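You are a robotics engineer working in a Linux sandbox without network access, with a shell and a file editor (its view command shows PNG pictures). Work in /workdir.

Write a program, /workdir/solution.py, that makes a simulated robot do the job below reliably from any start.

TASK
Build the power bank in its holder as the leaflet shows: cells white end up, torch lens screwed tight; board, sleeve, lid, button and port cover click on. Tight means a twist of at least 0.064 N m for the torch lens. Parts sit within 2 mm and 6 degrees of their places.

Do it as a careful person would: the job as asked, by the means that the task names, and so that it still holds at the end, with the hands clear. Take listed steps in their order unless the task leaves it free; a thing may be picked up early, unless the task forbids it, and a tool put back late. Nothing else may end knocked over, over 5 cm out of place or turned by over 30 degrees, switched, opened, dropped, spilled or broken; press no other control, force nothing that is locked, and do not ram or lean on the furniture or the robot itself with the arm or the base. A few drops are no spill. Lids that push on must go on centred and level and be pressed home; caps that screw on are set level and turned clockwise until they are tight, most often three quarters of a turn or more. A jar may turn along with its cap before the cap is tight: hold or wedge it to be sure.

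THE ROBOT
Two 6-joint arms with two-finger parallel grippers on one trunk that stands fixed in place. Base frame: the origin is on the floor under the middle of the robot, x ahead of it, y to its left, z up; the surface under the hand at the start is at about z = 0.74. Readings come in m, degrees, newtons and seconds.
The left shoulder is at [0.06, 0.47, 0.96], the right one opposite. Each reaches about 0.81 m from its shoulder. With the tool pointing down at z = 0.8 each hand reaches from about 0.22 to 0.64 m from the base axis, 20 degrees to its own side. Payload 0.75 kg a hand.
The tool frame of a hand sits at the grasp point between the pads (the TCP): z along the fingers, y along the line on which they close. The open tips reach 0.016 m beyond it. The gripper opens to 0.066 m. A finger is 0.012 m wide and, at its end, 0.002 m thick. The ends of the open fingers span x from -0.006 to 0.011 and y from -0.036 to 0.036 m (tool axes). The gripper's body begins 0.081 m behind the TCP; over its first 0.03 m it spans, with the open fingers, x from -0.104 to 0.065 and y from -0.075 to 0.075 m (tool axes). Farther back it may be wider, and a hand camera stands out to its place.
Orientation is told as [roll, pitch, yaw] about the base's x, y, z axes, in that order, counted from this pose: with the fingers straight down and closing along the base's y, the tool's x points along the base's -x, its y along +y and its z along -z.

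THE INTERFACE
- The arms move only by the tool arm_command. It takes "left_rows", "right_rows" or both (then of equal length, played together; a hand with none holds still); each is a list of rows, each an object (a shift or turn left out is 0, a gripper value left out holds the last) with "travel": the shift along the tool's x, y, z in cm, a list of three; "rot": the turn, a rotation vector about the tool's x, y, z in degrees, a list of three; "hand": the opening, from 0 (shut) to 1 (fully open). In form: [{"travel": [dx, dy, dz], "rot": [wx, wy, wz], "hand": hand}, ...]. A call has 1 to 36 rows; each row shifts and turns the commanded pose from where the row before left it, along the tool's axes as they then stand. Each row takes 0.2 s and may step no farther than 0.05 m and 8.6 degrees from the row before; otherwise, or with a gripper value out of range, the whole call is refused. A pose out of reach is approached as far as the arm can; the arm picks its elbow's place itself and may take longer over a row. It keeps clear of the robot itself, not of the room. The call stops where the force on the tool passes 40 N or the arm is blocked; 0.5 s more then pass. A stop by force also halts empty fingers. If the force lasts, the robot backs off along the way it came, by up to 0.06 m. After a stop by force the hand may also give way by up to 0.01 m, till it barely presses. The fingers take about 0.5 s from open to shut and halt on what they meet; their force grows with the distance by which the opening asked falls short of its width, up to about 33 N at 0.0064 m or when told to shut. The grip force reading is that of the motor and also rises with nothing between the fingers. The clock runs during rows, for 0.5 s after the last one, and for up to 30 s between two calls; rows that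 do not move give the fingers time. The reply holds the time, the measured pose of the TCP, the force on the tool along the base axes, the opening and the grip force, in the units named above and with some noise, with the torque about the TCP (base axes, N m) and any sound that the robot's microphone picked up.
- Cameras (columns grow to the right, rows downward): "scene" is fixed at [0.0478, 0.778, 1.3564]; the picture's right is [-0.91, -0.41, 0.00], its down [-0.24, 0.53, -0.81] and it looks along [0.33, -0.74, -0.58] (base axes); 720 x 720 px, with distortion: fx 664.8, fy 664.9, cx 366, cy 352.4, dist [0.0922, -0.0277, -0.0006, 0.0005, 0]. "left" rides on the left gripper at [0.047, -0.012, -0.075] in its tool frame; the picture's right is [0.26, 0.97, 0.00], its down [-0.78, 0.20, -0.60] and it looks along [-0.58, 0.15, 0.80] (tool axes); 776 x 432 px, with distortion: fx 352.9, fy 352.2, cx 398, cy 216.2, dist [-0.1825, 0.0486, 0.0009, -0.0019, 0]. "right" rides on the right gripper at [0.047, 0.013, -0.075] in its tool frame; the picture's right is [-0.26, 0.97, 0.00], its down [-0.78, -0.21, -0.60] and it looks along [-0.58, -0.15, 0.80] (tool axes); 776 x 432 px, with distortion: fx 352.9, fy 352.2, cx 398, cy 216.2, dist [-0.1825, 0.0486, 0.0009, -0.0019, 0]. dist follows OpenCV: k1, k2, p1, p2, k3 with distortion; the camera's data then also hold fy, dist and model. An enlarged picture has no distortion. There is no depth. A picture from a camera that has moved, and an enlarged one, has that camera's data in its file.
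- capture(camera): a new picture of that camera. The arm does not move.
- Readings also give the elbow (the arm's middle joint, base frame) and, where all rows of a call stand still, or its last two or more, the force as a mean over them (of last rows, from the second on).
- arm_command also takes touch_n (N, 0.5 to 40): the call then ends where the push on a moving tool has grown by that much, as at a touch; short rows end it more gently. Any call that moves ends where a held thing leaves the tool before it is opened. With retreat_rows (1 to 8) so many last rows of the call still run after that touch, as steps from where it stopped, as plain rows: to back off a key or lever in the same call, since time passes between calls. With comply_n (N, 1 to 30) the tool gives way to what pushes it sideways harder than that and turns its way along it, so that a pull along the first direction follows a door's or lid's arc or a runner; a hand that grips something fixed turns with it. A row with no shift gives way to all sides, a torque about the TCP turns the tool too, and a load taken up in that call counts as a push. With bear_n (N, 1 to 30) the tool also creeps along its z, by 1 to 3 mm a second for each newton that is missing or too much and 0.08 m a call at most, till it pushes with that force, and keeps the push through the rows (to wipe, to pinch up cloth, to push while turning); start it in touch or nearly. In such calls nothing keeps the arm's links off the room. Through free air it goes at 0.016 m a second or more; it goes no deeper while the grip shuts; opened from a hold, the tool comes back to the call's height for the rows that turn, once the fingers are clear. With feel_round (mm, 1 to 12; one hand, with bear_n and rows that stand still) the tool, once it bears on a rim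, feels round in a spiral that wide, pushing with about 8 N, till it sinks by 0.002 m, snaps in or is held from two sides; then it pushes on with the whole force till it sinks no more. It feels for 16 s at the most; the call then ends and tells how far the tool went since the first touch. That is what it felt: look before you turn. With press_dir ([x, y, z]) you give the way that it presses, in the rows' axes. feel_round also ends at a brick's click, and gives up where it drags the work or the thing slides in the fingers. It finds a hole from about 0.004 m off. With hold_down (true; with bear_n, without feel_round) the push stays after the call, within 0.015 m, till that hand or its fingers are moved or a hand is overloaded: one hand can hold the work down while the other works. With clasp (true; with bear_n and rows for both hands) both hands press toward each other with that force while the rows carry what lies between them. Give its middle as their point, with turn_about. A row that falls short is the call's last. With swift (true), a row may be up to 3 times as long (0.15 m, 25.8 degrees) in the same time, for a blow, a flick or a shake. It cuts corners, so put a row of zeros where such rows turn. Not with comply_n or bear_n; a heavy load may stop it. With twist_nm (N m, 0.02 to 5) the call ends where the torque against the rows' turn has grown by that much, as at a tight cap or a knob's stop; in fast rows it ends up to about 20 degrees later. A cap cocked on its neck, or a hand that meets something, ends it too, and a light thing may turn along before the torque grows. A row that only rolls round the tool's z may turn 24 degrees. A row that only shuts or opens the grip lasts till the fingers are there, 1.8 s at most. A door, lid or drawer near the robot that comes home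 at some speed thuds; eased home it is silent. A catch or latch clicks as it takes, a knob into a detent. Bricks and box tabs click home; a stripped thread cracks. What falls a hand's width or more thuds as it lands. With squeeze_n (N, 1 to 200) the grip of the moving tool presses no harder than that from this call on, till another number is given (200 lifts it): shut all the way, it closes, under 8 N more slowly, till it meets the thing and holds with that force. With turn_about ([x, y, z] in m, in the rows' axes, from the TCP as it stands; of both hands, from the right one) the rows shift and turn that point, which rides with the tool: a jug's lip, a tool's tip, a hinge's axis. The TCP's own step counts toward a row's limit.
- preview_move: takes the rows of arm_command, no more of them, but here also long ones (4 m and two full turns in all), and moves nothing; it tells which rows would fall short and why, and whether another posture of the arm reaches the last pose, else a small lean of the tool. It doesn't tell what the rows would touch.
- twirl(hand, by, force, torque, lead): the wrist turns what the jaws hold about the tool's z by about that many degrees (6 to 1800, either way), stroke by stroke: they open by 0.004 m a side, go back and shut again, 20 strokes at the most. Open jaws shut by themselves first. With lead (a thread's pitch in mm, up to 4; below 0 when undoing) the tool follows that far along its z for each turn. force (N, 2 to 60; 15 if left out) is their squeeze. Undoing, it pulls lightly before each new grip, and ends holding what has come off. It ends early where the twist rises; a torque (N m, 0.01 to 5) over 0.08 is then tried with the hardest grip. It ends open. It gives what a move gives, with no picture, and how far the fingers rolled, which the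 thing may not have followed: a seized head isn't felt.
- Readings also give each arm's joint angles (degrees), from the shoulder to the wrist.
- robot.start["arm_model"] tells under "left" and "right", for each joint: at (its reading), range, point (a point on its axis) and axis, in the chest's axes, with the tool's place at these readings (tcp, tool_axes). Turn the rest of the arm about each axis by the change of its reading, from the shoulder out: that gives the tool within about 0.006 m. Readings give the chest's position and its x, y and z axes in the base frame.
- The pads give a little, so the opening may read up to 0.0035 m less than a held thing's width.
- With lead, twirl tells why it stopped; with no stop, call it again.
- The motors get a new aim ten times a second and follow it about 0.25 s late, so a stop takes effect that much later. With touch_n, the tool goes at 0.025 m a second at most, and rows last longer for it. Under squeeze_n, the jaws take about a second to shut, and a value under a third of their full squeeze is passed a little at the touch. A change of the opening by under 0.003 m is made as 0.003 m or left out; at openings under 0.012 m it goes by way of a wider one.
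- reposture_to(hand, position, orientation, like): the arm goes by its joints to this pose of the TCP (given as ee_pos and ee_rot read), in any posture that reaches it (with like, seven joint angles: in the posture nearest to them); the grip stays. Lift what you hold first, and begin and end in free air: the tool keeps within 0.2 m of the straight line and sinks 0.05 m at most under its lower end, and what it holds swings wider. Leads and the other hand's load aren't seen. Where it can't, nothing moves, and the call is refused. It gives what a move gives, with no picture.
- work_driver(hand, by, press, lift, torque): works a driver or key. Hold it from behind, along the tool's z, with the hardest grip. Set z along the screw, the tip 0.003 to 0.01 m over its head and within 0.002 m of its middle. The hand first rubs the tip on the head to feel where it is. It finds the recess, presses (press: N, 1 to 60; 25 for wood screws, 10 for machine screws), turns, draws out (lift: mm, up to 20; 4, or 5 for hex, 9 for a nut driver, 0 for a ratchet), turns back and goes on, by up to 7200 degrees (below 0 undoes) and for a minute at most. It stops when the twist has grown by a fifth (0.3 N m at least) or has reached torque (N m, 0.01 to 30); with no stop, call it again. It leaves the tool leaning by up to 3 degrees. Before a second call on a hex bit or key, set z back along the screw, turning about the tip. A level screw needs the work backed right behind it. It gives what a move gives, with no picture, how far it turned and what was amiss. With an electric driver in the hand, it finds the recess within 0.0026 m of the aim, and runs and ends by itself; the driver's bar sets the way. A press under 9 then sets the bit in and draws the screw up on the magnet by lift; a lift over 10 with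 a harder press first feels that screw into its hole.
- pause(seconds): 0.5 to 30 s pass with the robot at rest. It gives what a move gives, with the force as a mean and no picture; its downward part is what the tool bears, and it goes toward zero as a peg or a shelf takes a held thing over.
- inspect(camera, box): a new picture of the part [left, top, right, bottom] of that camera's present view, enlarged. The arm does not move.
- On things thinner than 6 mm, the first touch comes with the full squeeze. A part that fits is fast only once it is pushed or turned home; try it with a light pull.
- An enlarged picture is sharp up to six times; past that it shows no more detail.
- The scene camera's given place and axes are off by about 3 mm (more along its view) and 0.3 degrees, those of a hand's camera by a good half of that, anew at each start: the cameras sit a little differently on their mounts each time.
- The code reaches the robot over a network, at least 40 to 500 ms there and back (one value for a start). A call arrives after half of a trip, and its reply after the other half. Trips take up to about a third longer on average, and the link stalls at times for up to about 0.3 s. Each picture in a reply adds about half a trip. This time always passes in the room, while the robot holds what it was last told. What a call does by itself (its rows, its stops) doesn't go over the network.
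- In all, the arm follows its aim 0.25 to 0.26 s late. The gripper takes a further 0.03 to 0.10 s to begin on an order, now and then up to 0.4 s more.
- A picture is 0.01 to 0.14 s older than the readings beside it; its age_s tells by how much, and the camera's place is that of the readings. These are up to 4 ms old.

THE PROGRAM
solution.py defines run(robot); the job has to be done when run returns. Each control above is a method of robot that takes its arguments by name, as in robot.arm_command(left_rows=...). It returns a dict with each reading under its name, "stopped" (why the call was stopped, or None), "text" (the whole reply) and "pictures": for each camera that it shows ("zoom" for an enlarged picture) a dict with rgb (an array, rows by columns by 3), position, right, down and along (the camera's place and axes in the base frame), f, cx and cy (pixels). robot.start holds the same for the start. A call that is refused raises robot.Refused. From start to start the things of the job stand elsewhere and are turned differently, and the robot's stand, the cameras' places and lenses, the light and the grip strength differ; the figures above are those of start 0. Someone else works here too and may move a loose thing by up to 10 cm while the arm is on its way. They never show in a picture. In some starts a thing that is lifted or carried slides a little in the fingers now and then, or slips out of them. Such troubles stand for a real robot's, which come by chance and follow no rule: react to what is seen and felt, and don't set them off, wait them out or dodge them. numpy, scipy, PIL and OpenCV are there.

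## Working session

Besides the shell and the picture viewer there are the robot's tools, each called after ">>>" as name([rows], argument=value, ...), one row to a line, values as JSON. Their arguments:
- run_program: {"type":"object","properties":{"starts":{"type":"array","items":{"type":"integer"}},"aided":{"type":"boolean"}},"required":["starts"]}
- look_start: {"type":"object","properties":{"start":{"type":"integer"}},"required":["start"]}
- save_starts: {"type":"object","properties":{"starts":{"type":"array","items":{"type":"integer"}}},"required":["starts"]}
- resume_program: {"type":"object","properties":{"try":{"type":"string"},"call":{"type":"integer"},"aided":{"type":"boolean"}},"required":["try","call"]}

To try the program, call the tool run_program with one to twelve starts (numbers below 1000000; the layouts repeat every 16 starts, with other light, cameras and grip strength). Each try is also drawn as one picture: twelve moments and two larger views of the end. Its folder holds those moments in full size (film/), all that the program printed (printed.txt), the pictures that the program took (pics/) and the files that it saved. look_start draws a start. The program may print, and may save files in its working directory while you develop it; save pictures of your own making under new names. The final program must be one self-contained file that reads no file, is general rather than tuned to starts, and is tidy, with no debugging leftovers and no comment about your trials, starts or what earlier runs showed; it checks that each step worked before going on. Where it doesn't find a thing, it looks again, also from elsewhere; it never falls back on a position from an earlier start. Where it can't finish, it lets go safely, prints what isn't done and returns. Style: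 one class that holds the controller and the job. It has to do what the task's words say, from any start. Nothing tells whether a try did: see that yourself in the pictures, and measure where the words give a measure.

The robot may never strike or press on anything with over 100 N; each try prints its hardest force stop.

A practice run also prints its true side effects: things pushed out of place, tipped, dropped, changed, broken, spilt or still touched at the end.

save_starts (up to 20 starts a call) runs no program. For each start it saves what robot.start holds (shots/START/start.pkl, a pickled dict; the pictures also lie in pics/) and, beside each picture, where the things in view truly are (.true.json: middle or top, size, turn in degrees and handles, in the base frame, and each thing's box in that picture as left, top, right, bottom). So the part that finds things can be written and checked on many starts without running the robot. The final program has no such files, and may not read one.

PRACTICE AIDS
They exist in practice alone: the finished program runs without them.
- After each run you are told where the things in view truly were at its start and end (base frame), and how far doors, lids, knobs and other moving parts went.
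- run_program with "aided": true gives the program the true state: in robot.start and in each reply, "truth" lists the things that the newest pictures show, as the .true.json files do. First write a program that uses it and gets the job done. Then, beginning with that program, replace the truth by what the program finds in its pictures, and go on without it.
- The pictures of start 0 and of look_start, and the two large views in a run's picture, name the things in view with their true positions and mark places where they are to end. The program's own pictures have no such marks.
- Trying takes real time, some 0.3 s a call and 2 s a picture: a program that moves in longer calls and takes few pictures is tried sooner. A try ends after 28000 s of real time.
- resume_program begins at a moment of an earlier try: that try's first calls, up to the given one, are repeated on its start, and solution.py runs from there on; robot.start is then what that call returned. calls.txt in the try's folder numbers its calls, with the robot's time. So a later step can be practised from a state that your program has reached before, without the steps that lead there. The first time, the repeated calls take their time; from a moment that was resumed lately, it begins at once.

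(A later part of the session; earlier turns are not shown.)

>>> run_program(starts=[160,161,162,163,164,165,166,167,168,169,170,171], aided=true)

```text
start 160: the program ran to its end; ended at 1249 s after 741 calls; force stops 0; side effects: none; picture: runs/041_start160/film.png
truly, at the start (base frame, m): blue contact plate middle [0.34, -0.058, 0.752], turned -89.0 degrees; deep cell frame middle [0.35, 0.19, 0.752], turned -177.0 degrees; round cell middle [0.535, 0.416, 0.776], turned -88.0 degrees; round cell middle [0.536, 0.38, 0.776], turned -88.0 degrees; round cell middle [0.537, 0.344, 0.776], turned -88.0 degrees; round cell middle [0.538, 0.308, 0.776], turned -88.0 degrees; round cell middle [0.55, 0.151, 0.772], turned 78.0 degrees; round cell middle [0.347, 0.423, 0.772], turned -90.0 degrees; round cell middle [0.356, 0.298, 0.772], turned 173.0 degrees; round cell middle [0.499, 0.343, 0.776], turned -88.0 degrees; round cell middle [0.5, 0.307, 0.776], turned -88.0 degrees; round cell middle [0.378, 0.129, 0.772], turned 15.0 degrees; shallow cell frame middle [0.323, -0.335, 0.746], turned -71.0 degrees; red contact plate middle [0.428, -0.056, 0.756], turned -89.0 degrees; charger board middle [0.516, -0.054, 0.754], turned -89.0 degrees; power bank sleeve middle [0.536, -0.285, 0.781], turned 13.0 degrees
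truly, at the end (base frame, m): power bank sleeve middle [0.478, 0.1, 0.793], turned 90.0 degrees; power bank lid middle [0.478, 0.1, 0.839], turned -90.0 degrees; power button middle [0.478, 0.112, 0.844], turned -125.0 degrees; port cover middle [0.478, 0.065, 0.844], turned -90.0 degrees; torch lens middle [0.478, 0.138, 0.85], turned -107.0 degrees; mended phone middle [0.378, -0.435, 0.748], turned -86.0 degrees; return box left front ear middle [0.379, -0.525, 0.741], turned to -0.0 degrees (shut 90.0, open 0.0); travel charger middle [0.508, -0.435, 0.751], turned -98.0 degrees; return box left side middle [0.466, -0.525, 0.741], turned to 0.0 degrees (shut 90.0, open 0.0); display rest middle [0.438, 0.56, 0.745], turned -90.0 degrees; cell rack middle [0.511, 0.344, 0.749], turned -88.0 degrees; cracked display middle [0.493, 0.598, 0.753], turned -90.0 degrees; return box inner wall middle [0.328, -0.66, 0.741], turned to -0.0 degrees (shut 90.0, open 0.0); return box wall top middle [0.354, -0.66, 0.741], turned to -0.0 degrees (shut 90.0, open 0.0); return box left back ear middle [0.551, -0.525, 0.741], turned to 0.0 degrees (shut 90.0, open 0.0); return box front wall middle [0.381, -0.66, 0.741], turned to -0.0 degrees (shut 90.0, open 0.0)
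truly, parts that move: return box left front ear turns from 90 (shut) to 0 (open) degrees: -0 at the start, -0 to -0 on the way, -0 at the end; return box left side turns from 90 (shut) to 0 (open) degrees: 0 at the start, 0 to 0 on the way, 0 at the end; return box inner wall turns from 90 (shut) to 0 (open) degrees: -0 at the start, -0 to -0 on the way, -0 at the end; return box wall top turns from 90 (shut) to 0 (open) degrees: -0 at the start, -0 to -0 on the way, -0 at the end; return box left back ear turns from 90 (shut) to 0 (open) degrees: 0 at the start, 0 to 0 on the way, 0 at the end; return box front wall turns from 90 (shut) to 0 (open) degrees: -0 at the start, -0 to -0 on the way, -0 at the end
Trying again: the cover isn't where it should be.
The power bank is built.

start 161: the program ran to its end; ended at 1904 s after 904 calls; force stops 0; side effects: none; picture: runs/041_start161/film.png
truly, at the start (base frame, m): blue contact plate middle [0.401, -0.06, 0.752], turned -94.0 degrees; deep cell frame middle [0.407, 0.142, 0.752], turned -98.0 degrees; round cell middle [0.557, 0.377, 0.776], turned -90.0 degrees; round cell middle [0.557, 0.341, 0.776], turned -90.0 degrees; round cell middle [0.557, 0.305, 0.776], turned -90.0 degrees; round cell middle [0.557, 0.269, 0.776], turned -90.0 degrees; round cell middle [0.588, 0.192, 0.772], turned 165.0 degrees; round cell middle [0.419, 0.412, 0.772], turned 161.0 degrees; round cell middle [0.458, 0.241, 0.772], turned -157.0 degrees; round cell middle [0.519, 0.305, 0.776], turned -90.0 degrees; round cell middle [0.519, 0.269, 0.776], turned -90.0 degrees; round cell middle [0.519, 0.233, 0.776], turned -90.0 degrees; shallow cell frame middle [0.442, -0.353, 0.746], turned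 15.0 degrees; red contact plate middle [0.489, -0.066, 0.756], turned -94.0 degrees; charger board middle [0.709, -0.255, 0.747], turned 106.0 degrees; power bank sleeve middle [0.576, -0.25, 0.781], turned -75.0 degrees
truly, at the end (base frame, m): power bank sleeve middle [0.528, 0.1, 0.793], turned 90.0 degrees; power bank lid middle [0.528, 0.1, 0.839], turned -90.0 degrees; power button middle [0.528, 0.112, 0.844], turned 92.0 degrees; port cover middle [0.528, 0.065, 0.844], turned 91.0 degrees; torch lens middle [0.528, 0.138, 0.85], turned -96.0 degrees; mended phone middle [0.428, -0.435, 0.748], turned -86.0 degrees; return box left front ear middle [0.429, -0.525, 0.741], turned to -0.0 degrees (shut 90.0, open 0.0); cell rack middle [0.53, 0.307, 0.749], turned -92.0 degrees; display rest middle [0.488, 0.56, 0.745], turned -90.0 degrees; return box left side middle [0.516, -0.525, 0.741], turned to 0.0 degrees (shut 90.0, open 0.0); travel charger middle [0.558, -0.435, 0.751], turned -98.0 degrees; return box inner wall middle [0.378, -0.66, 0.741], turned to -0.0 degrees (shut 90.0, open 0.0); return box wall top middle [0.404, -0.66, 0.741], turned to -0.0 degrees (shut 90.0, open 0.0); return box front wall middle [0.431, -0.66, 0.741], turned to -0.0 degrees (shut 90.0, open 0.0); cracked display middle [0.543, 0.598, 0.753], turned -90.0 degrees; return box left back ear middle [0.601, -0.525, 0.741], turned to 0.0 degrees (shut 90.0, open 0.0)
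truly, parts that move: return box left front ear turns from 90 (shut) to 0 (open) degrees: -0 at the start, -0 to -0 on the way, -0 at the end; return box left side turns from 90 (shut) to 0 (open) degrees: 0 at the start, 0 to 0 on the way, 0 at the end; return box inner wall turns from 90 (shut) to 0 (open) degrees: -0 at the start, -0 to -0 on the way, -0 at the end; return box wall top turns from 90 (shut) to 0 (open) degrees: -0 at the start, -0 to -0 on the way, -0 at the end; return box front wall turns from 90 (shut) to 0 (open) degrees: -0 at the start, -0 to -0 on the way, -0 at the end; return box left back ear turns from 90 (shut) to 0 (open) degrees: 0 at the start, 0 to 0 on the way, 0 at the end
Trying again: the deep isn't where it should be.
Trying again: the board slipped in the fingers.
The power bank is built.

start 162: the program ran to its end; ended at 1860 s after 1008 calls; force stops 0; side effects: none; picture: runs/041_start162/film.png
truly, at the start (base frame, m): blue contact plate middle [0.3, -0.075, 0.752], turned -90.0 degrees; deep cell frame middle [0.345, 0.075, 0.752], turned -75.0 degrees; round cell middle [0.441, 0.39, 0.776], turned -87.0 degrees; round cell middle [0.443, 0.354, 0.776], turned -87.0 degrees; round cell middle [0.445, 0.318, 0.776], turned -87.0 degrees; round cell middle [0.447, 0.282, 0.776], turned -87.0 degrees; round cell middle [0.499, 0.211, 0.772], turned 57.0 degrees; round cell middle [0.278, 0.304, 0.772], turned 49.0 degrees; round cell middle [0.405, 0.352, 0.776], turned -87.0 degrees; round cell middle [0.407, 0.316, 0.776], turned -87.0 degrees; round cell middle [0.409, 0.28, 0.776], turned -87.0 degrees; round cell middle [0.359, 0.185, 0.772], turned -136.0 degrees; shallow cell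 frame middle [0.337, -0.236, 0.746], turned 96.0 degrees; red contact plate middle [0.388, -0.075, 0.756], turned -90.0 degrees; charger board middle [0.486, -0.133, 0.752], turned -62.0 degrees; power bank sleeve middle [0.552, -0.269, 0.781], turned -87.0 degrees
truly, at the end (base frame, m): power bank sleeve middle [0.428, 0.1, 0.793], turned -90.0 degrees; power bank lid middle [0.428, 0.1, 0.839], turned -90.0 degrees; power button middle [0.428, 0.112, 0.846], turned 97.0 degrees; port cover middle [0.428, 0.065, 0.844], turned -90.0 degrees; torch lens middle [0.428, 0.138, 0.85], turned -112.0 degrees; mended phone middle [0.328, -0.435, 0.748], turned -86.0 degrees; return box left front ear middle [0.329, -0.525, 0.741], turned to -0.0 degrees (shut 90.0, open 0.0); cell rack middle [0.417, 0.319, 0.749], turned -87.0 degrees; travel charger middle [0.458, -0.435, 0.751], turned -98.0 degrees; return box left side middle [0.416, -0.525, 0.741], turned to 0.0 degrees (shut 90.0, open 0.0); display rest middle [0.388, 0.56, 0.745], turned -90.0 degrees; cracked display middle [0.443, 0.598, 0.753], turned -90.0 degrees; return box left back ear middle [0.501, -0.525, 0.741], turned to 0.0 degrees (shut 90.0, open 0.0); return box wall top middle [0.304, -0.66, 0.741], turned to -0.0 degrees (shut 90.0, open 0.0); return box front wall middle [0.331, -0.66, 0.741], turned to -0.0 degrees (shut 90.0, open 0.0); return box inner wall middle [0.278, -0.66, 0.741], turned to -0.0 degrees (shut 90.0, open 0.0)
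truly, parts that move: return box left front ear turns from 90 (shut) to 0 (open) degrees: -0 at the start, -0 to -0 on the way, -0 at the end; return box left side turns from 90 (shut) to 0 (open) degrees: 0 at the start, 0 to 0 on the way, 0 at the end; return box left back ear turns from 90 (shut) to 0 (open) degrees: 0 at the start, 0 to 0 on the way, 0 at the end; return box wall top turns from 90 (shut) to 0 (open) degrees: -0 at the start, -0 to -0 on the way, -0 at the end; return box front wall turns from 90 (shut) to 0 (open) degrees: -0 at the start, -0 to -0 on the way, -0 at the end; return box inner wall turns from 90 (shut) to 0 (open) degrees: -0 at the start, -0 to -0 on the way, -0 at the end
Trying again: the deep isn't where it should be.
Trying again: the cell slipped in the fingers.
Trying again: no hand can bring the cell to its place.
Trying again: the sleeve slipped in the fingers.
Trying again: the cover doesn't go on.
Trying again: the cover slipped in the fingers.
The power bank is built.

start 163: the program ran to its end; ended at 1521 s after 862 calls; force stops 0; side effects: none; picture: runs/041_start163/film.png
truly, at the start (base frame, m): blue contact plate middle [0.335, -0.127, 0.752], turned -83.0 degrees; deep cell frame middle [0.363, 0.258, 0.752], turned -174.0 degrees; round cell middle [0.485, 0.394, 0.772], turned 17.0 degrees; round cell middle [0.507, 0.291, 0.776], turned -90.0 degrees; round cell middle [0.507, 0.255, 0.776], turned -90.0 degrees; round cell middle [0.507, 0.219, 0.776], turned -90.0 degrees; round cell middle [0.543, 0.14, 0.772], turned 117.0 degrees; round cell middle [0.469, 0.327, 0.776], turned -90.0 degrees; round cell middle [0.469, 0.291, 0.776], turned -90.0 degrees; round cell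 middle [0.469, 0.255, 0.776], turned -90.0 degrees; round cell middle [0.469, 0.219, 0.776], turned -90.0 degrees; round cell middle [0.396, 0.066, 0.772], turned 110.0 degrees; shallow cell frame middle [0.348, -0.319, 0.746], turned 114.0 degrees; red contact plate middle [0.422, -0.116, 0.756], turned -83.0 degrees; charger board middle [0.486, -0.129, 0.752], turned 109.0 degrees; power bank sleeve middle [0.628, -0.261, 0.781], turned -90.0 degrees
truly, at the end (base frame, m): power bank sleeve middle [0.478, 0.05, 0.793], turned -90.0 degrees; power bank lid middle [0.478, 0.05, 0.839], turned -90.0 degrees; power button middle [0.478, 0.062, 0.844], turned -46.0 degrees; port cover middle [0.478, 0.015, 0.844], turned -90.0 degrees; torch lens middle [0.478, 0.088, 0.85], turned -95.0 degrees; mended phone middle [0.378, -0.485, 0.748], turned -86.0 degrees; display rest middle [0.438, 0.51, 0.745], turned -90.0 degrees; return box left front ear middle [0.379, -0.575, 0.741], turned to -0.0 degrees (shut 90.0, open 0.0); travel charger middle [0.508, -0.485, 0.751], turned -98.0 degrees; cell rack middle [0.478, 0.258, 0.749], turned -90.0 degrees; return box left side middle [0.466, -0.575, 0.741], turned to 0.0 degrees (shut 90.0, open 0.0); return box left back ear middle [0.551, -0.575, 0.741], turned to 0.0 degrees (shut 90.0, open 0.0); return box inner wall middle [0.328, -0.71, 0.741], turned to -0.0 degrees (shut 90.0, open 0.0); return box wall top middle [0.354, -0.71, 0.741], turned to -0.0 degrees (shut 90.0, open 0.0); return box front wall middle [0.381, -0.71, 0.741], turned to -0.0 degrees (shut 90.0, open 0.0); plate rest middle [0.423, -0.115, 0.745], turned -83.0 degrees
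truly, parts that move: return box left front ear turns from 90 (shut) to 0 (open) degrees: -0 at the start, -0 to -0 on the way, -0 at the end; return box left side turns from 90 (shut) to 0 (open) degrees: 0 at the start, 0 to 0 on the way, 0 at the end; return box left back ear turns from 90 (shut) to 0 (open) degrees: 0 at the start, 0 to 0 on the way, 0 at the end; return box inner wall turns from 90 (shut) to 0 (open) degrees: -0 at the start, -0 to -0 on the way, -0 at the end; return box wall top turns from 90 (shut) to 0 (open) degrees: -0 at the start, -0 to -0 on the way, -0 at the end; return box front wall turns from 90 (shut) to 0 (open) degrees: -0 at the start, -0 to -0 on the way, -0 at the end
Trying again: the board doesn't go on.
The power bank is built.

start 164: the program ran to its end; ended at 1722 s after 913 calls; force stops 18, the hardest at 50 N; side effects: none; picture: runs/041_start164/film.png
truly, at the start (base frame, m): blue contact plate middle [0.377, -0.16, 0.752], turned -89.0 degrees; deep cell frame middle [0.424, -0.013, 0.752], turned 133.0 degrees; round cell middle [0.579, 0.263, 0.776], turned -91.0 degrees; round cell middle [0.579, 0.227, 0.776], turned -91.0 degrees; round cell middle [0.578, 0.191, 0.776], turned -91.0 degrees; round cell middle [0.578, 0.155, 0.776], turned -91.0 degrees; round cell middle [0.599, 0.055, 0.772], turned -38.0 degrees; round cell middle [0.393, 0.201, 0.772], turned -138.0 degrees; round cell middle [0.363, 0.247, 0.772], turned -24.0 degrees; round cell middle [0.54, 0.191, 0.776], turned -91.0 degrees; round cell middle [0.54, 0.155, 0.776], turned -91.0 degrees; round cell middle [0.469, 0.124, 0.772], turned 18.0 degrees; shallow cell frame middle [0.408, -0.366, 0.746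], turned 68.0 degrees; red contact plate middle [0.465, -0.159, 0.756], turned -89.0 degrees; charger board middle [0.711, -0.322, 0.747], turned 72.0 degrees; power bank sleeve middle [0.574, -0.345, 0.781], turned -95.0 degrees
truly, at the end (base frame, m): power bank sleeve middle [0.439, 0.14, 0.787], turned -89.0 degrees; power button middle [0.384, 0.316, 0.745], turned -131.0 degrees; port cover middle [0.613, 0.328, 0.744], turned -143.0 degrees; mended phone middle [0.428, -0.535, 0.748], turned -86.0 degrees; display rest middle [0.488, 0.46, 0.745], turned -90.0 degrees; cracked display middle [0.543, 0.498, 0.753], turned -90.0 degrees; return box left front ear middle [0.429, -0.625, 0.741], turned to -0.0 degrees (shut 90.0, open 0.0); travel charger middle [0.558, -0.535, 0.751], turned -98.0 degrees; plate rest middle [0.465, -0.159, 0.745], turned -89.0 degrees; return box left side middle [0.516, -0.625, 0.741], turned to 0.0 degrees (shut 90.0, open 0.0); power bank base middle [0.439, 0.14, 0.746], turned -89.0 degrees; cell rack middle [0.559, 0.194, 0.749], turned -88.0 degrees; return box inner wall middle [0.378, -0.76, 0.741], turned to -0.0 degrees (shut 90.0, open 0.0); return box left back ear middle [0.601, -0.625, 0.741], turned to 0.0 degrees (shut 90.0, open 0.0); return box wall top middle [0.404, -0.76, 0.741], turned to -0.0 degrees (shut 90.0, open 0.0); return box front wall middle [0.431, -0.76, 0.741], turned to -0.0 degrees (shut 90.0, open 0.0)
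truly, parts that move: return box left front ear turns from 90 (shut) to 0 (open) degrees: -0 at the start, -0 to -0 on the way, -0 at the end; return box left side turns from 90 (shut) to 0 (open) degrees: 0 at the start, 0 to 0 on the way, 0 at the end; return box inner wall turns from 90 (shut) to 0 (open) degrees: -0 at the start, -0 to -0 on the way, -0 at the end; return box left back ear turns from 90 (shut) to 0 (open) degrees: 0 at the start, 0 to 0 on the way, 0 at the end; return box wall top turns from 90 (shut) to 0 (open) degrees: -0 at the start, -0 to -0 on the way, -0 at the end; return box front wall turns from 90 (shut) to 0 (open) degrees: -0 at the start, -0 to -0 on the way, -0 at the end
Trying again: the lens isn't where it should be.
While putting it aside: the lens can't be centred.
Giving up: the lens is nowhere to be seen. Not fitted: lens, cover, button.

start 165: the program ran to its end; ended at 1418 s after 784 calls; force stops 0; side effects: none; picture: runs/041_start165/film.png
truly, at the start (base frame, m): blue contact plate middle [0.38, -0.025, 0.752], turned -93.0 degrees; deep cell frame middle [0.435, 0.125, 0.752], turned -90.0 degrees; round cell middle [0.56, 0.421, 0.776], turned -88.0 degrees; round cell middle [0.561, 0.385, 0.776], turned -88.0 degrees; round cell middle [0.562, 0.349, 0.776], turned -88.0 degrees; round cell middle [0.611, 0.321, 0.772], turned -161.0 degrees; round cell middle [0.601, 0.208, 0.772], turned -85.0 degrees; round cell middle [0.464, 0.314, 0.772], turned -121.0 degrees; round cell middle [0.36, 0.28, 0.772], turned -112.0 degrees; round cell middle [0.524, 0.348, 0.776], turned -88.0 degrees; round cell middle [0.525, 0.312, 0.776], turned -88.0 degrees; round cell middle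 [0.442, 0.229, 0.772], turned 80.0 degrees; shallow cell frame middle [0.408, -0.186, 0.746], turned -120.0 degrees; red contact plate middle [0.468, -0.03, 0.756], turned -93.0 degrees; charger board middle [0.59, 0.11, 0.747], turned 84.0 degrees; power bank sleeve middle [0.679, -0.2, 0.781], turned -161.0 degrees
truly, at the end (base frame, m): power bank sleeve middle [0.528, 0.15, 0.793], turned 90.0 degrees; power bank lid middle [0.528, 0.15, 0.839], turned -90.0 degrees; power button middle [0.528, 0.162, 0.844], turned 140.0 degrees; port cover middle [0.528, 0.115, 0.844], turned 90.0 degrees; torch lens middle [0.528, 0.188, 0.85], turned -109.0 degrees; mended phone middle [0.428, -0.385, 0.748], turned -86.0 degrees; return box left front ear middle [0.429, -0.475, 0.741], turned to -0.0 degrees (shut 90.0, open 0.0); return box inner wall middle [0.378, -0.61, 0.741], turned to -0.0 degrees (shut 90.0, open 0.0); cell rack middle [0.534, 0.35, 0.749], turned -89.0 degrees; return box left side middle [0.516, -0.475, 0.741], turned to 0.0 degrees (shut 90.0, open 0.0); return box wall top middle [0.404, -0.61, 0.741], turned to -0.0 degrees (shut 90.0, open 0.0); return box front wall middle [0.431, -0.61, 0.741], turned to -0.0 degrees (shut 90.0, open 0.0); travel charger middle [0.558, -0.385, 0.751], turned -98.0 degrees; display rest middle [0.488, 0.61, 0.745], turned -90.0 degrees; return box middle [0.516, -0.61, 0.741], turned -90.0 degrees; return box left back ear middle [0.601, -0.475, 0.741], turned to 0.0 degrees (shut 90.0, open 0.0)
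truly, parts that move: return box left front ear turns from 90 (shut) to 0 (open) degrees: -0 at the start, -0 to -0 on the way, -0 at the end; return box inner wall turns from 90 (shut) to 0 (open) degrees: -0 at the start, -0 to -0 on the way, -0 at the end; return box left side turns from 90 (shut) to 0 (open) degrees: 0 at the start, 0 to 0 on the way, 0 at the end; return box wall top turns from 90 (shut) to 0 (open) degrees: -0 at the start, -0 to -0 on the way, -0 at the end; return box front wall turns from 90 (shut) to 0 (open) degrees: -0 at the start, -0 to -0 on the way, -0 at the end; return box left back ear turns from 90 (shut) to 0 (open) degrees: 0 at the start, 0 to 0 on the way, 0 at the end
The power bank is built.

start 166: the program ran to its end; ended at 1427 s after 711 calls; force stops 0; side effects: none; picture: runs/041_start166/film.png
truly, at the start (base frame, m): blue contact plate middle [0.358, -0.076, 0.752], turned -86.0 degrees; deep cell frame middle [0.37, 0.14, 0.752], turned 28.0 degrees; round cell middle [0.5, 0.37, 0.776], turned -93.0 degrees; round cell middle [0.498, 0.334, 0.776], turned -93.0 degrees; round cell middle [0.496, 0.298, 0.776], turned -93.0 degrees; round cell middle [0.558, 0.23, 0.772], turned -78.0 degrees; round cell middle [0.546, 0.173, 0.772], turned 139.0 degrees; round cell middle [0.485, 0.427, 0.772], turned -19.0 degrees; round cell middle [0.321, 0.256, 0.772], turned 12.0 degrees; round cell middle [0.458, 0.301, 0.776], turned -93.0 degrees; round cell middle [0.456, 0.265, 0.776], turned -93.0 degrees; round cell middle [0.345, 0.061, 0.772], turned -179.0 degrees; shallow cell frame middle [0.372, -0.229, 0.746], turned 18.0 degrees; red contact plate middle [0.445, -0.07,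 0.756], turned -86.0 degrees; charger board middle [0.533, -0.064, 0.754], turned -86.0 degrees; power bank sleeve middle [0.622, -0.255, 0.781], turned 105.0 degrees
truly, at the end (base frame, m): power bank sleeve middle [0.478, 0.1, 0.793], turned 90.0 degrees; power bank lid middle [0.478, 0.1, 0.839], turned -90.0 degrees; power button middle [0.478, 0.112, 0.844], turned 116.0 degrees; port cover middle [0.478, 0.065, 0.844], turned 90.0 degrees; torch lens middle [0.478, 0.138, 0.85], turned -121.0 degrees; mended phone middle [0.378, -0.435, 0.748], turned -86.0 degrees; return box left front ear middle [0.379, -0.525, 0.741], turned to -0.0 degrees (shut 90.0, open 0.0); travel charger middle [0.508, -0.435, 0.751], turned -98.0 degrees; cell rack middle [0.467, 0.302, 0.749], turned -94.0 degrees; return box left side middle [0.466, -0.525, 0.741], turned to 0.0 degrees (shut 90.0, open 0.0); display rest middle [0.438, 0.56, 0.745], turned -90.0 degrees; return box inner wall middle [0.328, -0.66, 0.741], turned to -0.0 degrees (shut 90.0, open 0.0); return box wall top middle [0.354, -0.66, 0.741], turned to -0.0 degrees (shut 90.0, open 0.0); return box left back ear middle [0.551, -0.525, 0.741], turned to 0.0 degrees (shut 90.0, open 0.0); return box front wall middle [0.381, -0.66, 0.741], turned to -0.0 degrees (shut 90.0, open 0.0); return box middle [0.466, -0.66, 0.741], turned -90.0 degrees
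truly, parts that move: return box left front ear turns from 90 (shut) to 0 (open) degrees: -0 at the start, -0 to -0 on the way, -0 at the end; return box left side turns from 90 (shut) to 0 (open) degrees: 0 at the start, 0 to 0 on the way, 0 at the end; return box inner wall turns from 90 (shut) to 0 (open) degrees: -0 at the start, -0 to -0 on the way, -0 at the end; return box wall top turns from 90 (shut) to 0 (open) degrees: -0 at the start, -0 to -0 on the way, -0 at the end; return box left back ear turns from 90 (shut) to 0 (open) degrees: 0 at the start, 0 to 0 on the way, 0 at the end; return box front wall turns from 90 (shut) to 0 (open) degrees: -0 at the start, -0 to -0 on the way, -0 at the end
The power bank is built.

start 167: the program ran to its end; ended at 1940 s after 962 calls; force stops 0; side effects: none; picture: runs/041_start167/film.png
truly, at the start (base frame, m): blue contact plate middle [0.456, -0.14, 0.752], turned -90.0 degrees; deep cell frame middle [0.469, 0.1, 0.752], turned -29.0 degrees; round cell middle [0.607, 0.327, 0.776], turned -90.0 degrees; round cell middle [0.607, 0.291, 0.776], turned -90.0 degrees; round cell middle [0.607, 0.255, 0.776], turned -90.0 degrees; round cell middle [0.607, 0.219, 0.776], turned -90.0 degrees; round cell middle [0.659, 0.185, 0.772], turned -157.0 degrees; round cell middle [0.493, 0.254, 0.772], turned -18.0 degrees; round cell middle [0.569, 0.291, 0.776], turned -90.0 degrees; round cell middle [0.569, 0.255, 0.776], turned -90.0 degrees; round cell middle [0.569, 0.219, 0.776], turned -90.0 degrees; round cell middle [0.569, 0.183, 0.776], turned -90.0 degrees; shallow cell frame middle [0.452, -0.376, 0.746], turned 133.0 degrees; red contact plate middle [0.544, -0.14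, 0.756], turned -90.0 degrees; charger board middle [0.632, -0.14, 0.754], turned -90.0 degrees; power bank sleeve middle [0.579, -0.298, 0.781], turned 176.0 degrees
truly, at the end (base frame, m): power bank sleeve middle [0.578, 0.05, 0.793], turned -90.0 degrees; power bank lid middle [0.578, 0.05, 0.839], turned -90.0 degrees; power button middle [0.578, 0.062, 0.844], turned -80.0 degrees; port cover middle [0.577, 0.015, 0.844], turned 90.0 degrees; torch lens middle [0.578, 0.088, 0.85], turned 71.0 degrees; mended phone middle [0.478, -0.485, 0.748], turned -86.0 degrees; return box left front ear middle [0.479, -0.575, 0.741], turned to -0.0 degrees (shut 90.0, open 0.0); display rest middle [0.538, 0.51, 0.745], turned -90.0 degrees; travel charger middle [0.608, -0.485, 0.751], turned -98.0 degrees; cell rack middle [0.579, 0.258, 0.749], turned -90.0 degrees; cracked display middle [0.593, 0.548, 0.753], turned -90.0 degrees; return box left side middle [0.566, -0.575, 0.741], turned to 0.0 degrees (shut 90.0, open 0.0); keypad middle [0.543, 0.67, 0.771], turned -90.0 degrees; return box inner wall middle [0.428, -0.71, 0.741], turned to -0.0 degrees (shut 90.0, open 0.0); return box wall top middle [0.454, -0.71, 0.741], turned to -0.0 degrees (shut 90.0, open 0.0); front cover middle [0.568, 0.67, 0.768], turned -90.0 degrees
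truly, parts that move: return box left front ear turns from 90 (shut) to 0 (open) degrees: -0 at the start, -0 to -0 on the way, -0 at the end; return box left side turns from 90 (shut) to 0 (open) degrees: 0 at the start, 0 to 0 on the way, 0 at the end; return box inner wall turns from 90 (shut) to 0 (open) degrees: -0 at the start, -0 to -0 on the way, -0 at the end; return box wall top turns from 90 (shut) to 0 (open) degrees: -0 at the start, -0 to -0 on the way, -0 at the end
The power bank is built.

start 168: the program ran to its end; ended at 1328 s after 719 calls; force stops 0; side effects: none; picture: runs/041_start168/film.png
truly, at the start (base frame, m): blue contact plate middle [0.34, -0.206, 0.752], turned -90.0 degrees; deep cell frame middle [0.386, -0.053, 0.752], turned -120.0 degrees; round cell middle [0.572, 0.223, 0.772], turned -5.0 degrees; round cell middle [0.471, 0.164, 0.776], turned -89.0 degrees; round cell middle [0.472, 0.128, 0.776], turned -89.0 degrees; round cell middle [0.472, 0.092, 0.776], turned -89.0 degrees; round cell middle [0.547, 0.092, 0.772], turned 13.0 degrees; round cell middle [0.304, 0.239, 0.772], turned 127.0 degrees; round cell middle [0.404, 0.164, 0.772], turned -21.0 degrees; round cell middle [0.434, 0.127, 0.776], turned -89.0 degrees; round cell middle [0.434, 0.091, 0.776], turned -89.0 degrees; round cell middle [0.435, 0.055, 0.776], turned -89.0 degrees; shallow cell frame middle [0.329, -0.371, 0.746], turned 61.0 degrees; red contact plate middle [0.428, -0.207, 0.756], turned -90.0 degrees; charger board middle [0.516, -0.207, 0.754], turned -90.0 degrees; power bank sleeve middle [0.619, -0.44, 0.781], turned 61.0 degrees
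truly, at the end (base frame, m): power bank sleeve middle [0.478, -0.05, 0.793], turned 90.0 degrees; port cover middle [0.478, -0.085, 0.844], turned 90.0 degrees; display rest middle [0.438, 0.41, 0.745], turned -90.0 degrees; keypad middle [0.443, 0.57, 0.771], turned -90.0 degrees; cracked display middle [0.493, 0.448, 0.753], turned -90.0 degrees; mended phone middle [0.378, -0.585, 0.748], turned -86.0 degrees; front cover middle [0.468, 0.57, 0.768], turned -90.0 degrees; new display middle [0.489, 0.57, 0.768], turned -90.0 degrees; display bezel middle [0.493, 0.57, 0.769], turned -90.0 degrees; plate rest middle [0.428, -0.207, 0.745], turned -90.0 degrees; travel charger middle [0.508, -0.585, 0.751], turned -98.0 degrees; return box left front ear middle [0.379, -0.675, 0.741], turned to -0.0 degrees (shut 90.0, open 0.0); return box left side middle [0.466, -0.675, 0.741], turned to 0.0 degrees (shut 90.0, open 0.0); cell rack middle [0.448, 0.126, 0.749], turned -89.0 degrees; scrap tray middle [0.468, 0.73, 0.751], turned -90.0 degrees; button phone leaflet middle [0.687, 0.57, 0.873], turned -90.0 degrees
truly, parts that move: return box left front ear turns from 90 (shut) to 0 (open) degrees: -0 at the start, -0 to -0 on the way, -0 at the end; return box left side turns from 90 (shut) to 0 (open) degrees: 0 at the start, 0 to 0 on the way, 0 at the end
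The power bank is built.

start 169: the program ran to its end; ended at 1344 s after 782 calls; force stops 0; side effects: none; picture: runs/041_start169/film.png
truly, at the start (base frame, m): blue contact plate middle [0.35, -0.075, 0.752], turned -90.0 degrees; deep cell frame middle [0.299, 0.122, 0.752], turned -91.0 degrees; round cell middle [0.502, 0.377, 0.776], turned -91.0 degrees; round cell middle [0.501, 0.341, 0.776], turned -91.0 degrees; round cell middle [0.5, 0.305, 0.776], turned -91.0 degrees; round cell middle [0.55, 0.268, 0.772], turned 168.0 degrees; round cell middle [0.557, 0.089, 0.772], turned 131.0 degrees; round cell middle [0.327, 0.446, 0.772], turned -178.0 degrees; round cell middle [0.384, 0.224, 0.772], turned -102.0 degrees; round cell middle [0.462, 0.306, 0.776], turned -91.0 degrees; round cell middle [0.462, 0.27, 0.776], turned -91.0 degrees; round cell middle [0.375, 0.103, 0.772], turned -36.0 degrees; shallow cell frame middle [0.42, -0.243, 0.746], turned 161.0 degrees; red contact plate middle [0.438, -0.075, 0.756], turned -90.0 degrees; charger board middle [0.556, -0.192, 0.747], turned 20.0 degrees; power bank sleeve middle [0.64, -0.272, 0.781], turned -178.0 degrees
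truly, at the end (base frame, m): power bank sleeve middle [0.478, 0.1, 0.793], turned -90.0 degrees; power bank lid middle [0.478, 0.1, 0.839], turned -90.0 degrees; power button middle [0.478, 0.112, 0.844], turned -116.0 degrees; port cover middle [0.478, 0.065, 0.844], turned 89.0 degrees; torch lens middle [0.478, 0.138, 0.85], turned 109.0 degrees; mended phone middle [0.378, -0.435, 0.748], turned -86.0 degrees; return box left front ear middle [0.379, -0.525, 0.741], turned to -0.0 degrees (shut 90.0, open 0.0); cell rack middle [0.474, 0.307, 0.749], turned -91.0 degrees; return box left side middle [0.466, -0.525, 0.741], turned to 0.0 degrees (shut 90.0, open 0.0); display rest middle [0.438, 0.56, 0.745], turned -90.0 degrees; return box inner wall middle [0.328, -0.66, 0.741], turned to -0.0 degrees (shut 90.0, open 0.0); return box wall top middle [0.354, -0.66, 0.741], turned to -0.0 degrees (shut 90.0, open 0.0); return box front wall middle [0.381, -0.66, 0.741], turned to -0.0 degrees (shut 90.0, open 0.0); return box left back ear middle [0.551, -0.525, 0.741], turned to 0.0 degrees (shut 90.0, open 0.0); return box middle [0.466, -0.66, 0.741], turned -90.0 degrees; return box back wall middle [0.552, -0.66, 0.741], turned to -0.0 degrees (shut 90.0, open 0.0)
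truly, parts that move: return box left front ear turns from 90 (shut) to 0 (open) degrees: -0 at the start, -0 to -0 on the way, -0 at the end; return box left side turns from 90 (shut) to 0 (open) degrees: 0 at the start, 0 to 0 on the way, 0 at the end; return box inner wall turns from 90 (shut) to 0 (open) degrees: -0 at the start, -0 to -0 on the way, -0 at the end; return box wall top turns from 90 (shut) to 0 (open) degrees: -0 at the start, -0 to -0 on the way, -0 at the end; return box front wall turns from 90 (shut) to 0 (open) degrees: -0 at the start, -0 to -0 on the way, -0 at the end; return box left back ear turns from 90 (shut) to 0 (open) degrees: 0 at the start, 0 to 0 on the way, 0 at the end; return box back wall turns from 90 (shut) to 0 (open) degrees: -0 at the start, -0 to -0 on the way, -0 at the end
The power bank is built.

start 170: the program ran to its end; ended at 1676 s after 845 calls; force stops 0; side effects: none; picture: runs/041_start170/film.png
truly, at the start (base frame, m): blue contact plate middle [0.455, -0.047, 0.752], turned -89.0 degrees; deep cell frame middle [0.473, 0.113, 0.752], turned -102.0 degrees; round cell middle [0.647, 0.409, 0.776], turned -107.0 degrees; round cell middle [0.636, 0.374, 0.776], turned -107.0 degrees; round cell middle [0.626, 0.34, 0.776], turned -107.0 degrees; round cell middle [0.615, 0.305, 0.776], turned -107.0 degrees; round cell middle [0.632, 0.205, 0.772], turned -122.0 degrees; round cell middle [0.505, 0.386, 0.772], turned 137.0 degrees; round cell middle [0.482, 0.241, 0.772], turned 146.0 degrees; round cell middle [0.589, 0.351, 0.776], turned -107.0 degrees; round cell middle [0.579, 0.317, 0.776], turned -107.0 degrees; round cell middle [0.463, 0.198, 0.772], turned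 -92.0 degrees; shallow cell frame middle [0.457, -0.241, 0.746], turned 160.0 degrees; red contact plate middle [0.543, -0.046, 0.756], turned -89.0 degrees; charger board middle [0.631, -0.045, 0.754], turned -89.0 degrees; power bank sleeve middle [0.666, -0.252, 0.781], turned 15.0 degrees
truly, at the end (base frame, m): power bank sleeve middle [0.578, 0.1, 0.793], turned -90.0 degrees; power bank lid middle [0.578, 0.1, 0.839], turned -90.0 degrees; power button middle [0.578, 0.112, 0.844], turned 62.0 degrees; port cover middle [0.577, 0.065, 0.844], turned -90.0 degrees; torch lens middle [0.578, 0.138, 0.85], turned -52.0 degrees; mended phone middle [0.478, -0.435, 0.748], turned -86.0 degrees; return box left front ear middle [0.479, -0.525, 0.741], turned to -0.0 degrees (shut 90.0, open 0.0); display rest middle [0.538, 0.56, 0.745], turned -90.0 degrees; return box left side middle [0.566, -0.525, 0.741], turned to 0.0 degrees (shut 90.0, open 0.0); return box inner wall middle [0.428, -0.66, 0.741], turned to -0.0 degrees (shut 90.0, open 0.0); cell rack middle [0.6, 0.347, 0.749], turned -108.0 degrees; travel charger middle [0.608, -0.435, 0.751], turned -98.0 degrees; return box wall top middle [0.454, -0.66, 0.741], turned to -0.0 degrees (shut 90.0, open 0.0); return box front wall middle [0.481, -0.66, 0.741], turned to -0.0 degrees (shut 90.0, open 0.0); cracked display middle [0.593, 0.598, 0.753], turned -90.0 degrees; return box left back ear middle [0.651, -0.525, 0.741], turned to 0.0 degrees (shut 90.0, open 0.0)
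truly, parts that move: return box left front ear turns from 90 (shut) to 0 (open) degrees: -0 at the start, -0 to -0 on the way, -0 at the end; return box left side turns from 90 (shut) to 0 (open) degrees: 0 at the start, 0 to 0 on the way, 0 at the end; return box inner wall turns from 90 (shut) to 0 (open) degrees: -0 at the start, -0 to -0 on the way, -0 at the end; return box wall top turns from 90 (shut) to 0 (open) degrees: -0 at the start, -0 to -0 on the way, -0 at the end; return box front wall turns from 90 (shut) to 0 (open) degrees: -0 at the start, -0 to -0 on the way, -0 at the end; return box left back ear turns from 90 (shut) to 0 (open) degrees: 0 at the start, 0 to 0 on the way, 0 at the end
Trying again: the shallow isn't where it should be.
The power bank is built.

start 171: the program ran to its end; ended at 1561 s after 826 calls; force stops 0; side effects: none; picture: runs/041_start171/film.png
truly, at the start (base frame, m): blue contact plate middle [0.45, -0.025, 0.752], turned -90.0 degrees; deep cell frame middle [0.489, 0.168, 0.752], turned 115.0 degrees; round cell middle [0.645, 0.394, 0.776], turned -104.0 degrees; round cell middle [0.637, 0.359, 0.776], turned -104.0 degrees; round cell middle [0.628, 0.324, 0.776], turned -104.0 degrees; round cell middle [0.619, 0.289, 0.776], turned -104.0 degrees; round cell middle [0.61, 0.254, 0.776], turned -104.0 degrees; round cell middle [0.499, 0.491, 0.772], turned -122.0 degrees; round cell middle [0.458, 0.315, 0.772], turned -57.0 degrees; round cell middle [0.591, 0.334, 0.776], turned -104.0 degrees; round cell middle [0.582, 0.299, 0.776], turned -104.0 degrees; round cell middle [0.573, 0.264, 0.776], turned -104.0 degrees; shallow cell frame middle [0.452, -0.274, 0.746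], turned -62.0 degrees; red contact plate middle [0.538, -0.025, 0.756], turned -90.0 degrees; charger board middle [0.44, -0.149, 0.747], turned -60.0 degrees; power bank sleeve middle [0.719, -0.163, 0.781], turned -177.0 degrees
truly, at the end (base frame, m): power bank sleeve middle [0.578, 0.15, 0.793], turned -90.0 degrees; power bank lid middle [0.578, 0.15, 0.839], turned -90.0 degrees; power button middle [0.578, 0.162, 0.844], turned 11.0 degrees; port cover middle [0.577, 0.115, 0.844], turned -90.0 degrees; torch lens middle [0.578, 0.188, 0.85], turned -93.0 degrees; mended phone middle [0.478, -0.385, 0.748], turned -86.0 degrees; return box left front ear middle [0.479, -0.475, 0.741], turned to -0.0 degrees (shut 90.0, open 0.0); return box inner wall middle [0.428, -0.61, 0.741], turned to -0.0 degrees (shut 90.0, open 0.0); return box wall top middle [0.454, -0.61, 0.741], turned to -0.0 degrees (shut 90.0, open 0.0); return box front wall middle [0.481, -0.61, 0.741], turned to -0.0 degrees (shut 90.0, open 0.0); return box left side middle [0.566, -0.475, 0.741], turned to 0.0 degrees (shut 90.0, open 0.0); travel charger middle [0.608, -0.385, 0.751], turned -98.0 degrees; cell rack middle [0.6, 0.332, 0.749], turned -106.0 degrees; display rest middle [0.538, 0.61, 0.745], turned -90.0 degrees; return box middle [0.566, -0.61, 0.741], turned -90.0 degrees; return box left back ear middle [0.651, -0.475, 0.741], turned to 0.0 degrees (shut 90.0, open 0.0)
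truly, parts that move: return box left front ear turns from 90 (shut) to 0 (open) degrees: -0 at the start, -0 to -0 on the way, -0 at the end; return box inner wall turns from 90 (shut) to 0 (open) degrees: -0 at the start, -0 to -0 on the way, -0 at the end; return box wall top turns from 90 (shut) to 0 (open) degrees: -0 at the start, -0 to -0 on the way, -0 at the end; return box front wall turns from 90 (shut) to 0 (open) degrees: -0 at the start, -0 to -0 on the way, -0 at the end; return box left side turns from 90 (shut) to 0 (open) degrees: 0 at the start, 0 to 0 on the way, 0 at the end; return box left back ear turns from 90 (shut) to 0 (open) degrees: 0 at the start, 0 to 0 on the way, 0 at the end
The power bank is built.
```

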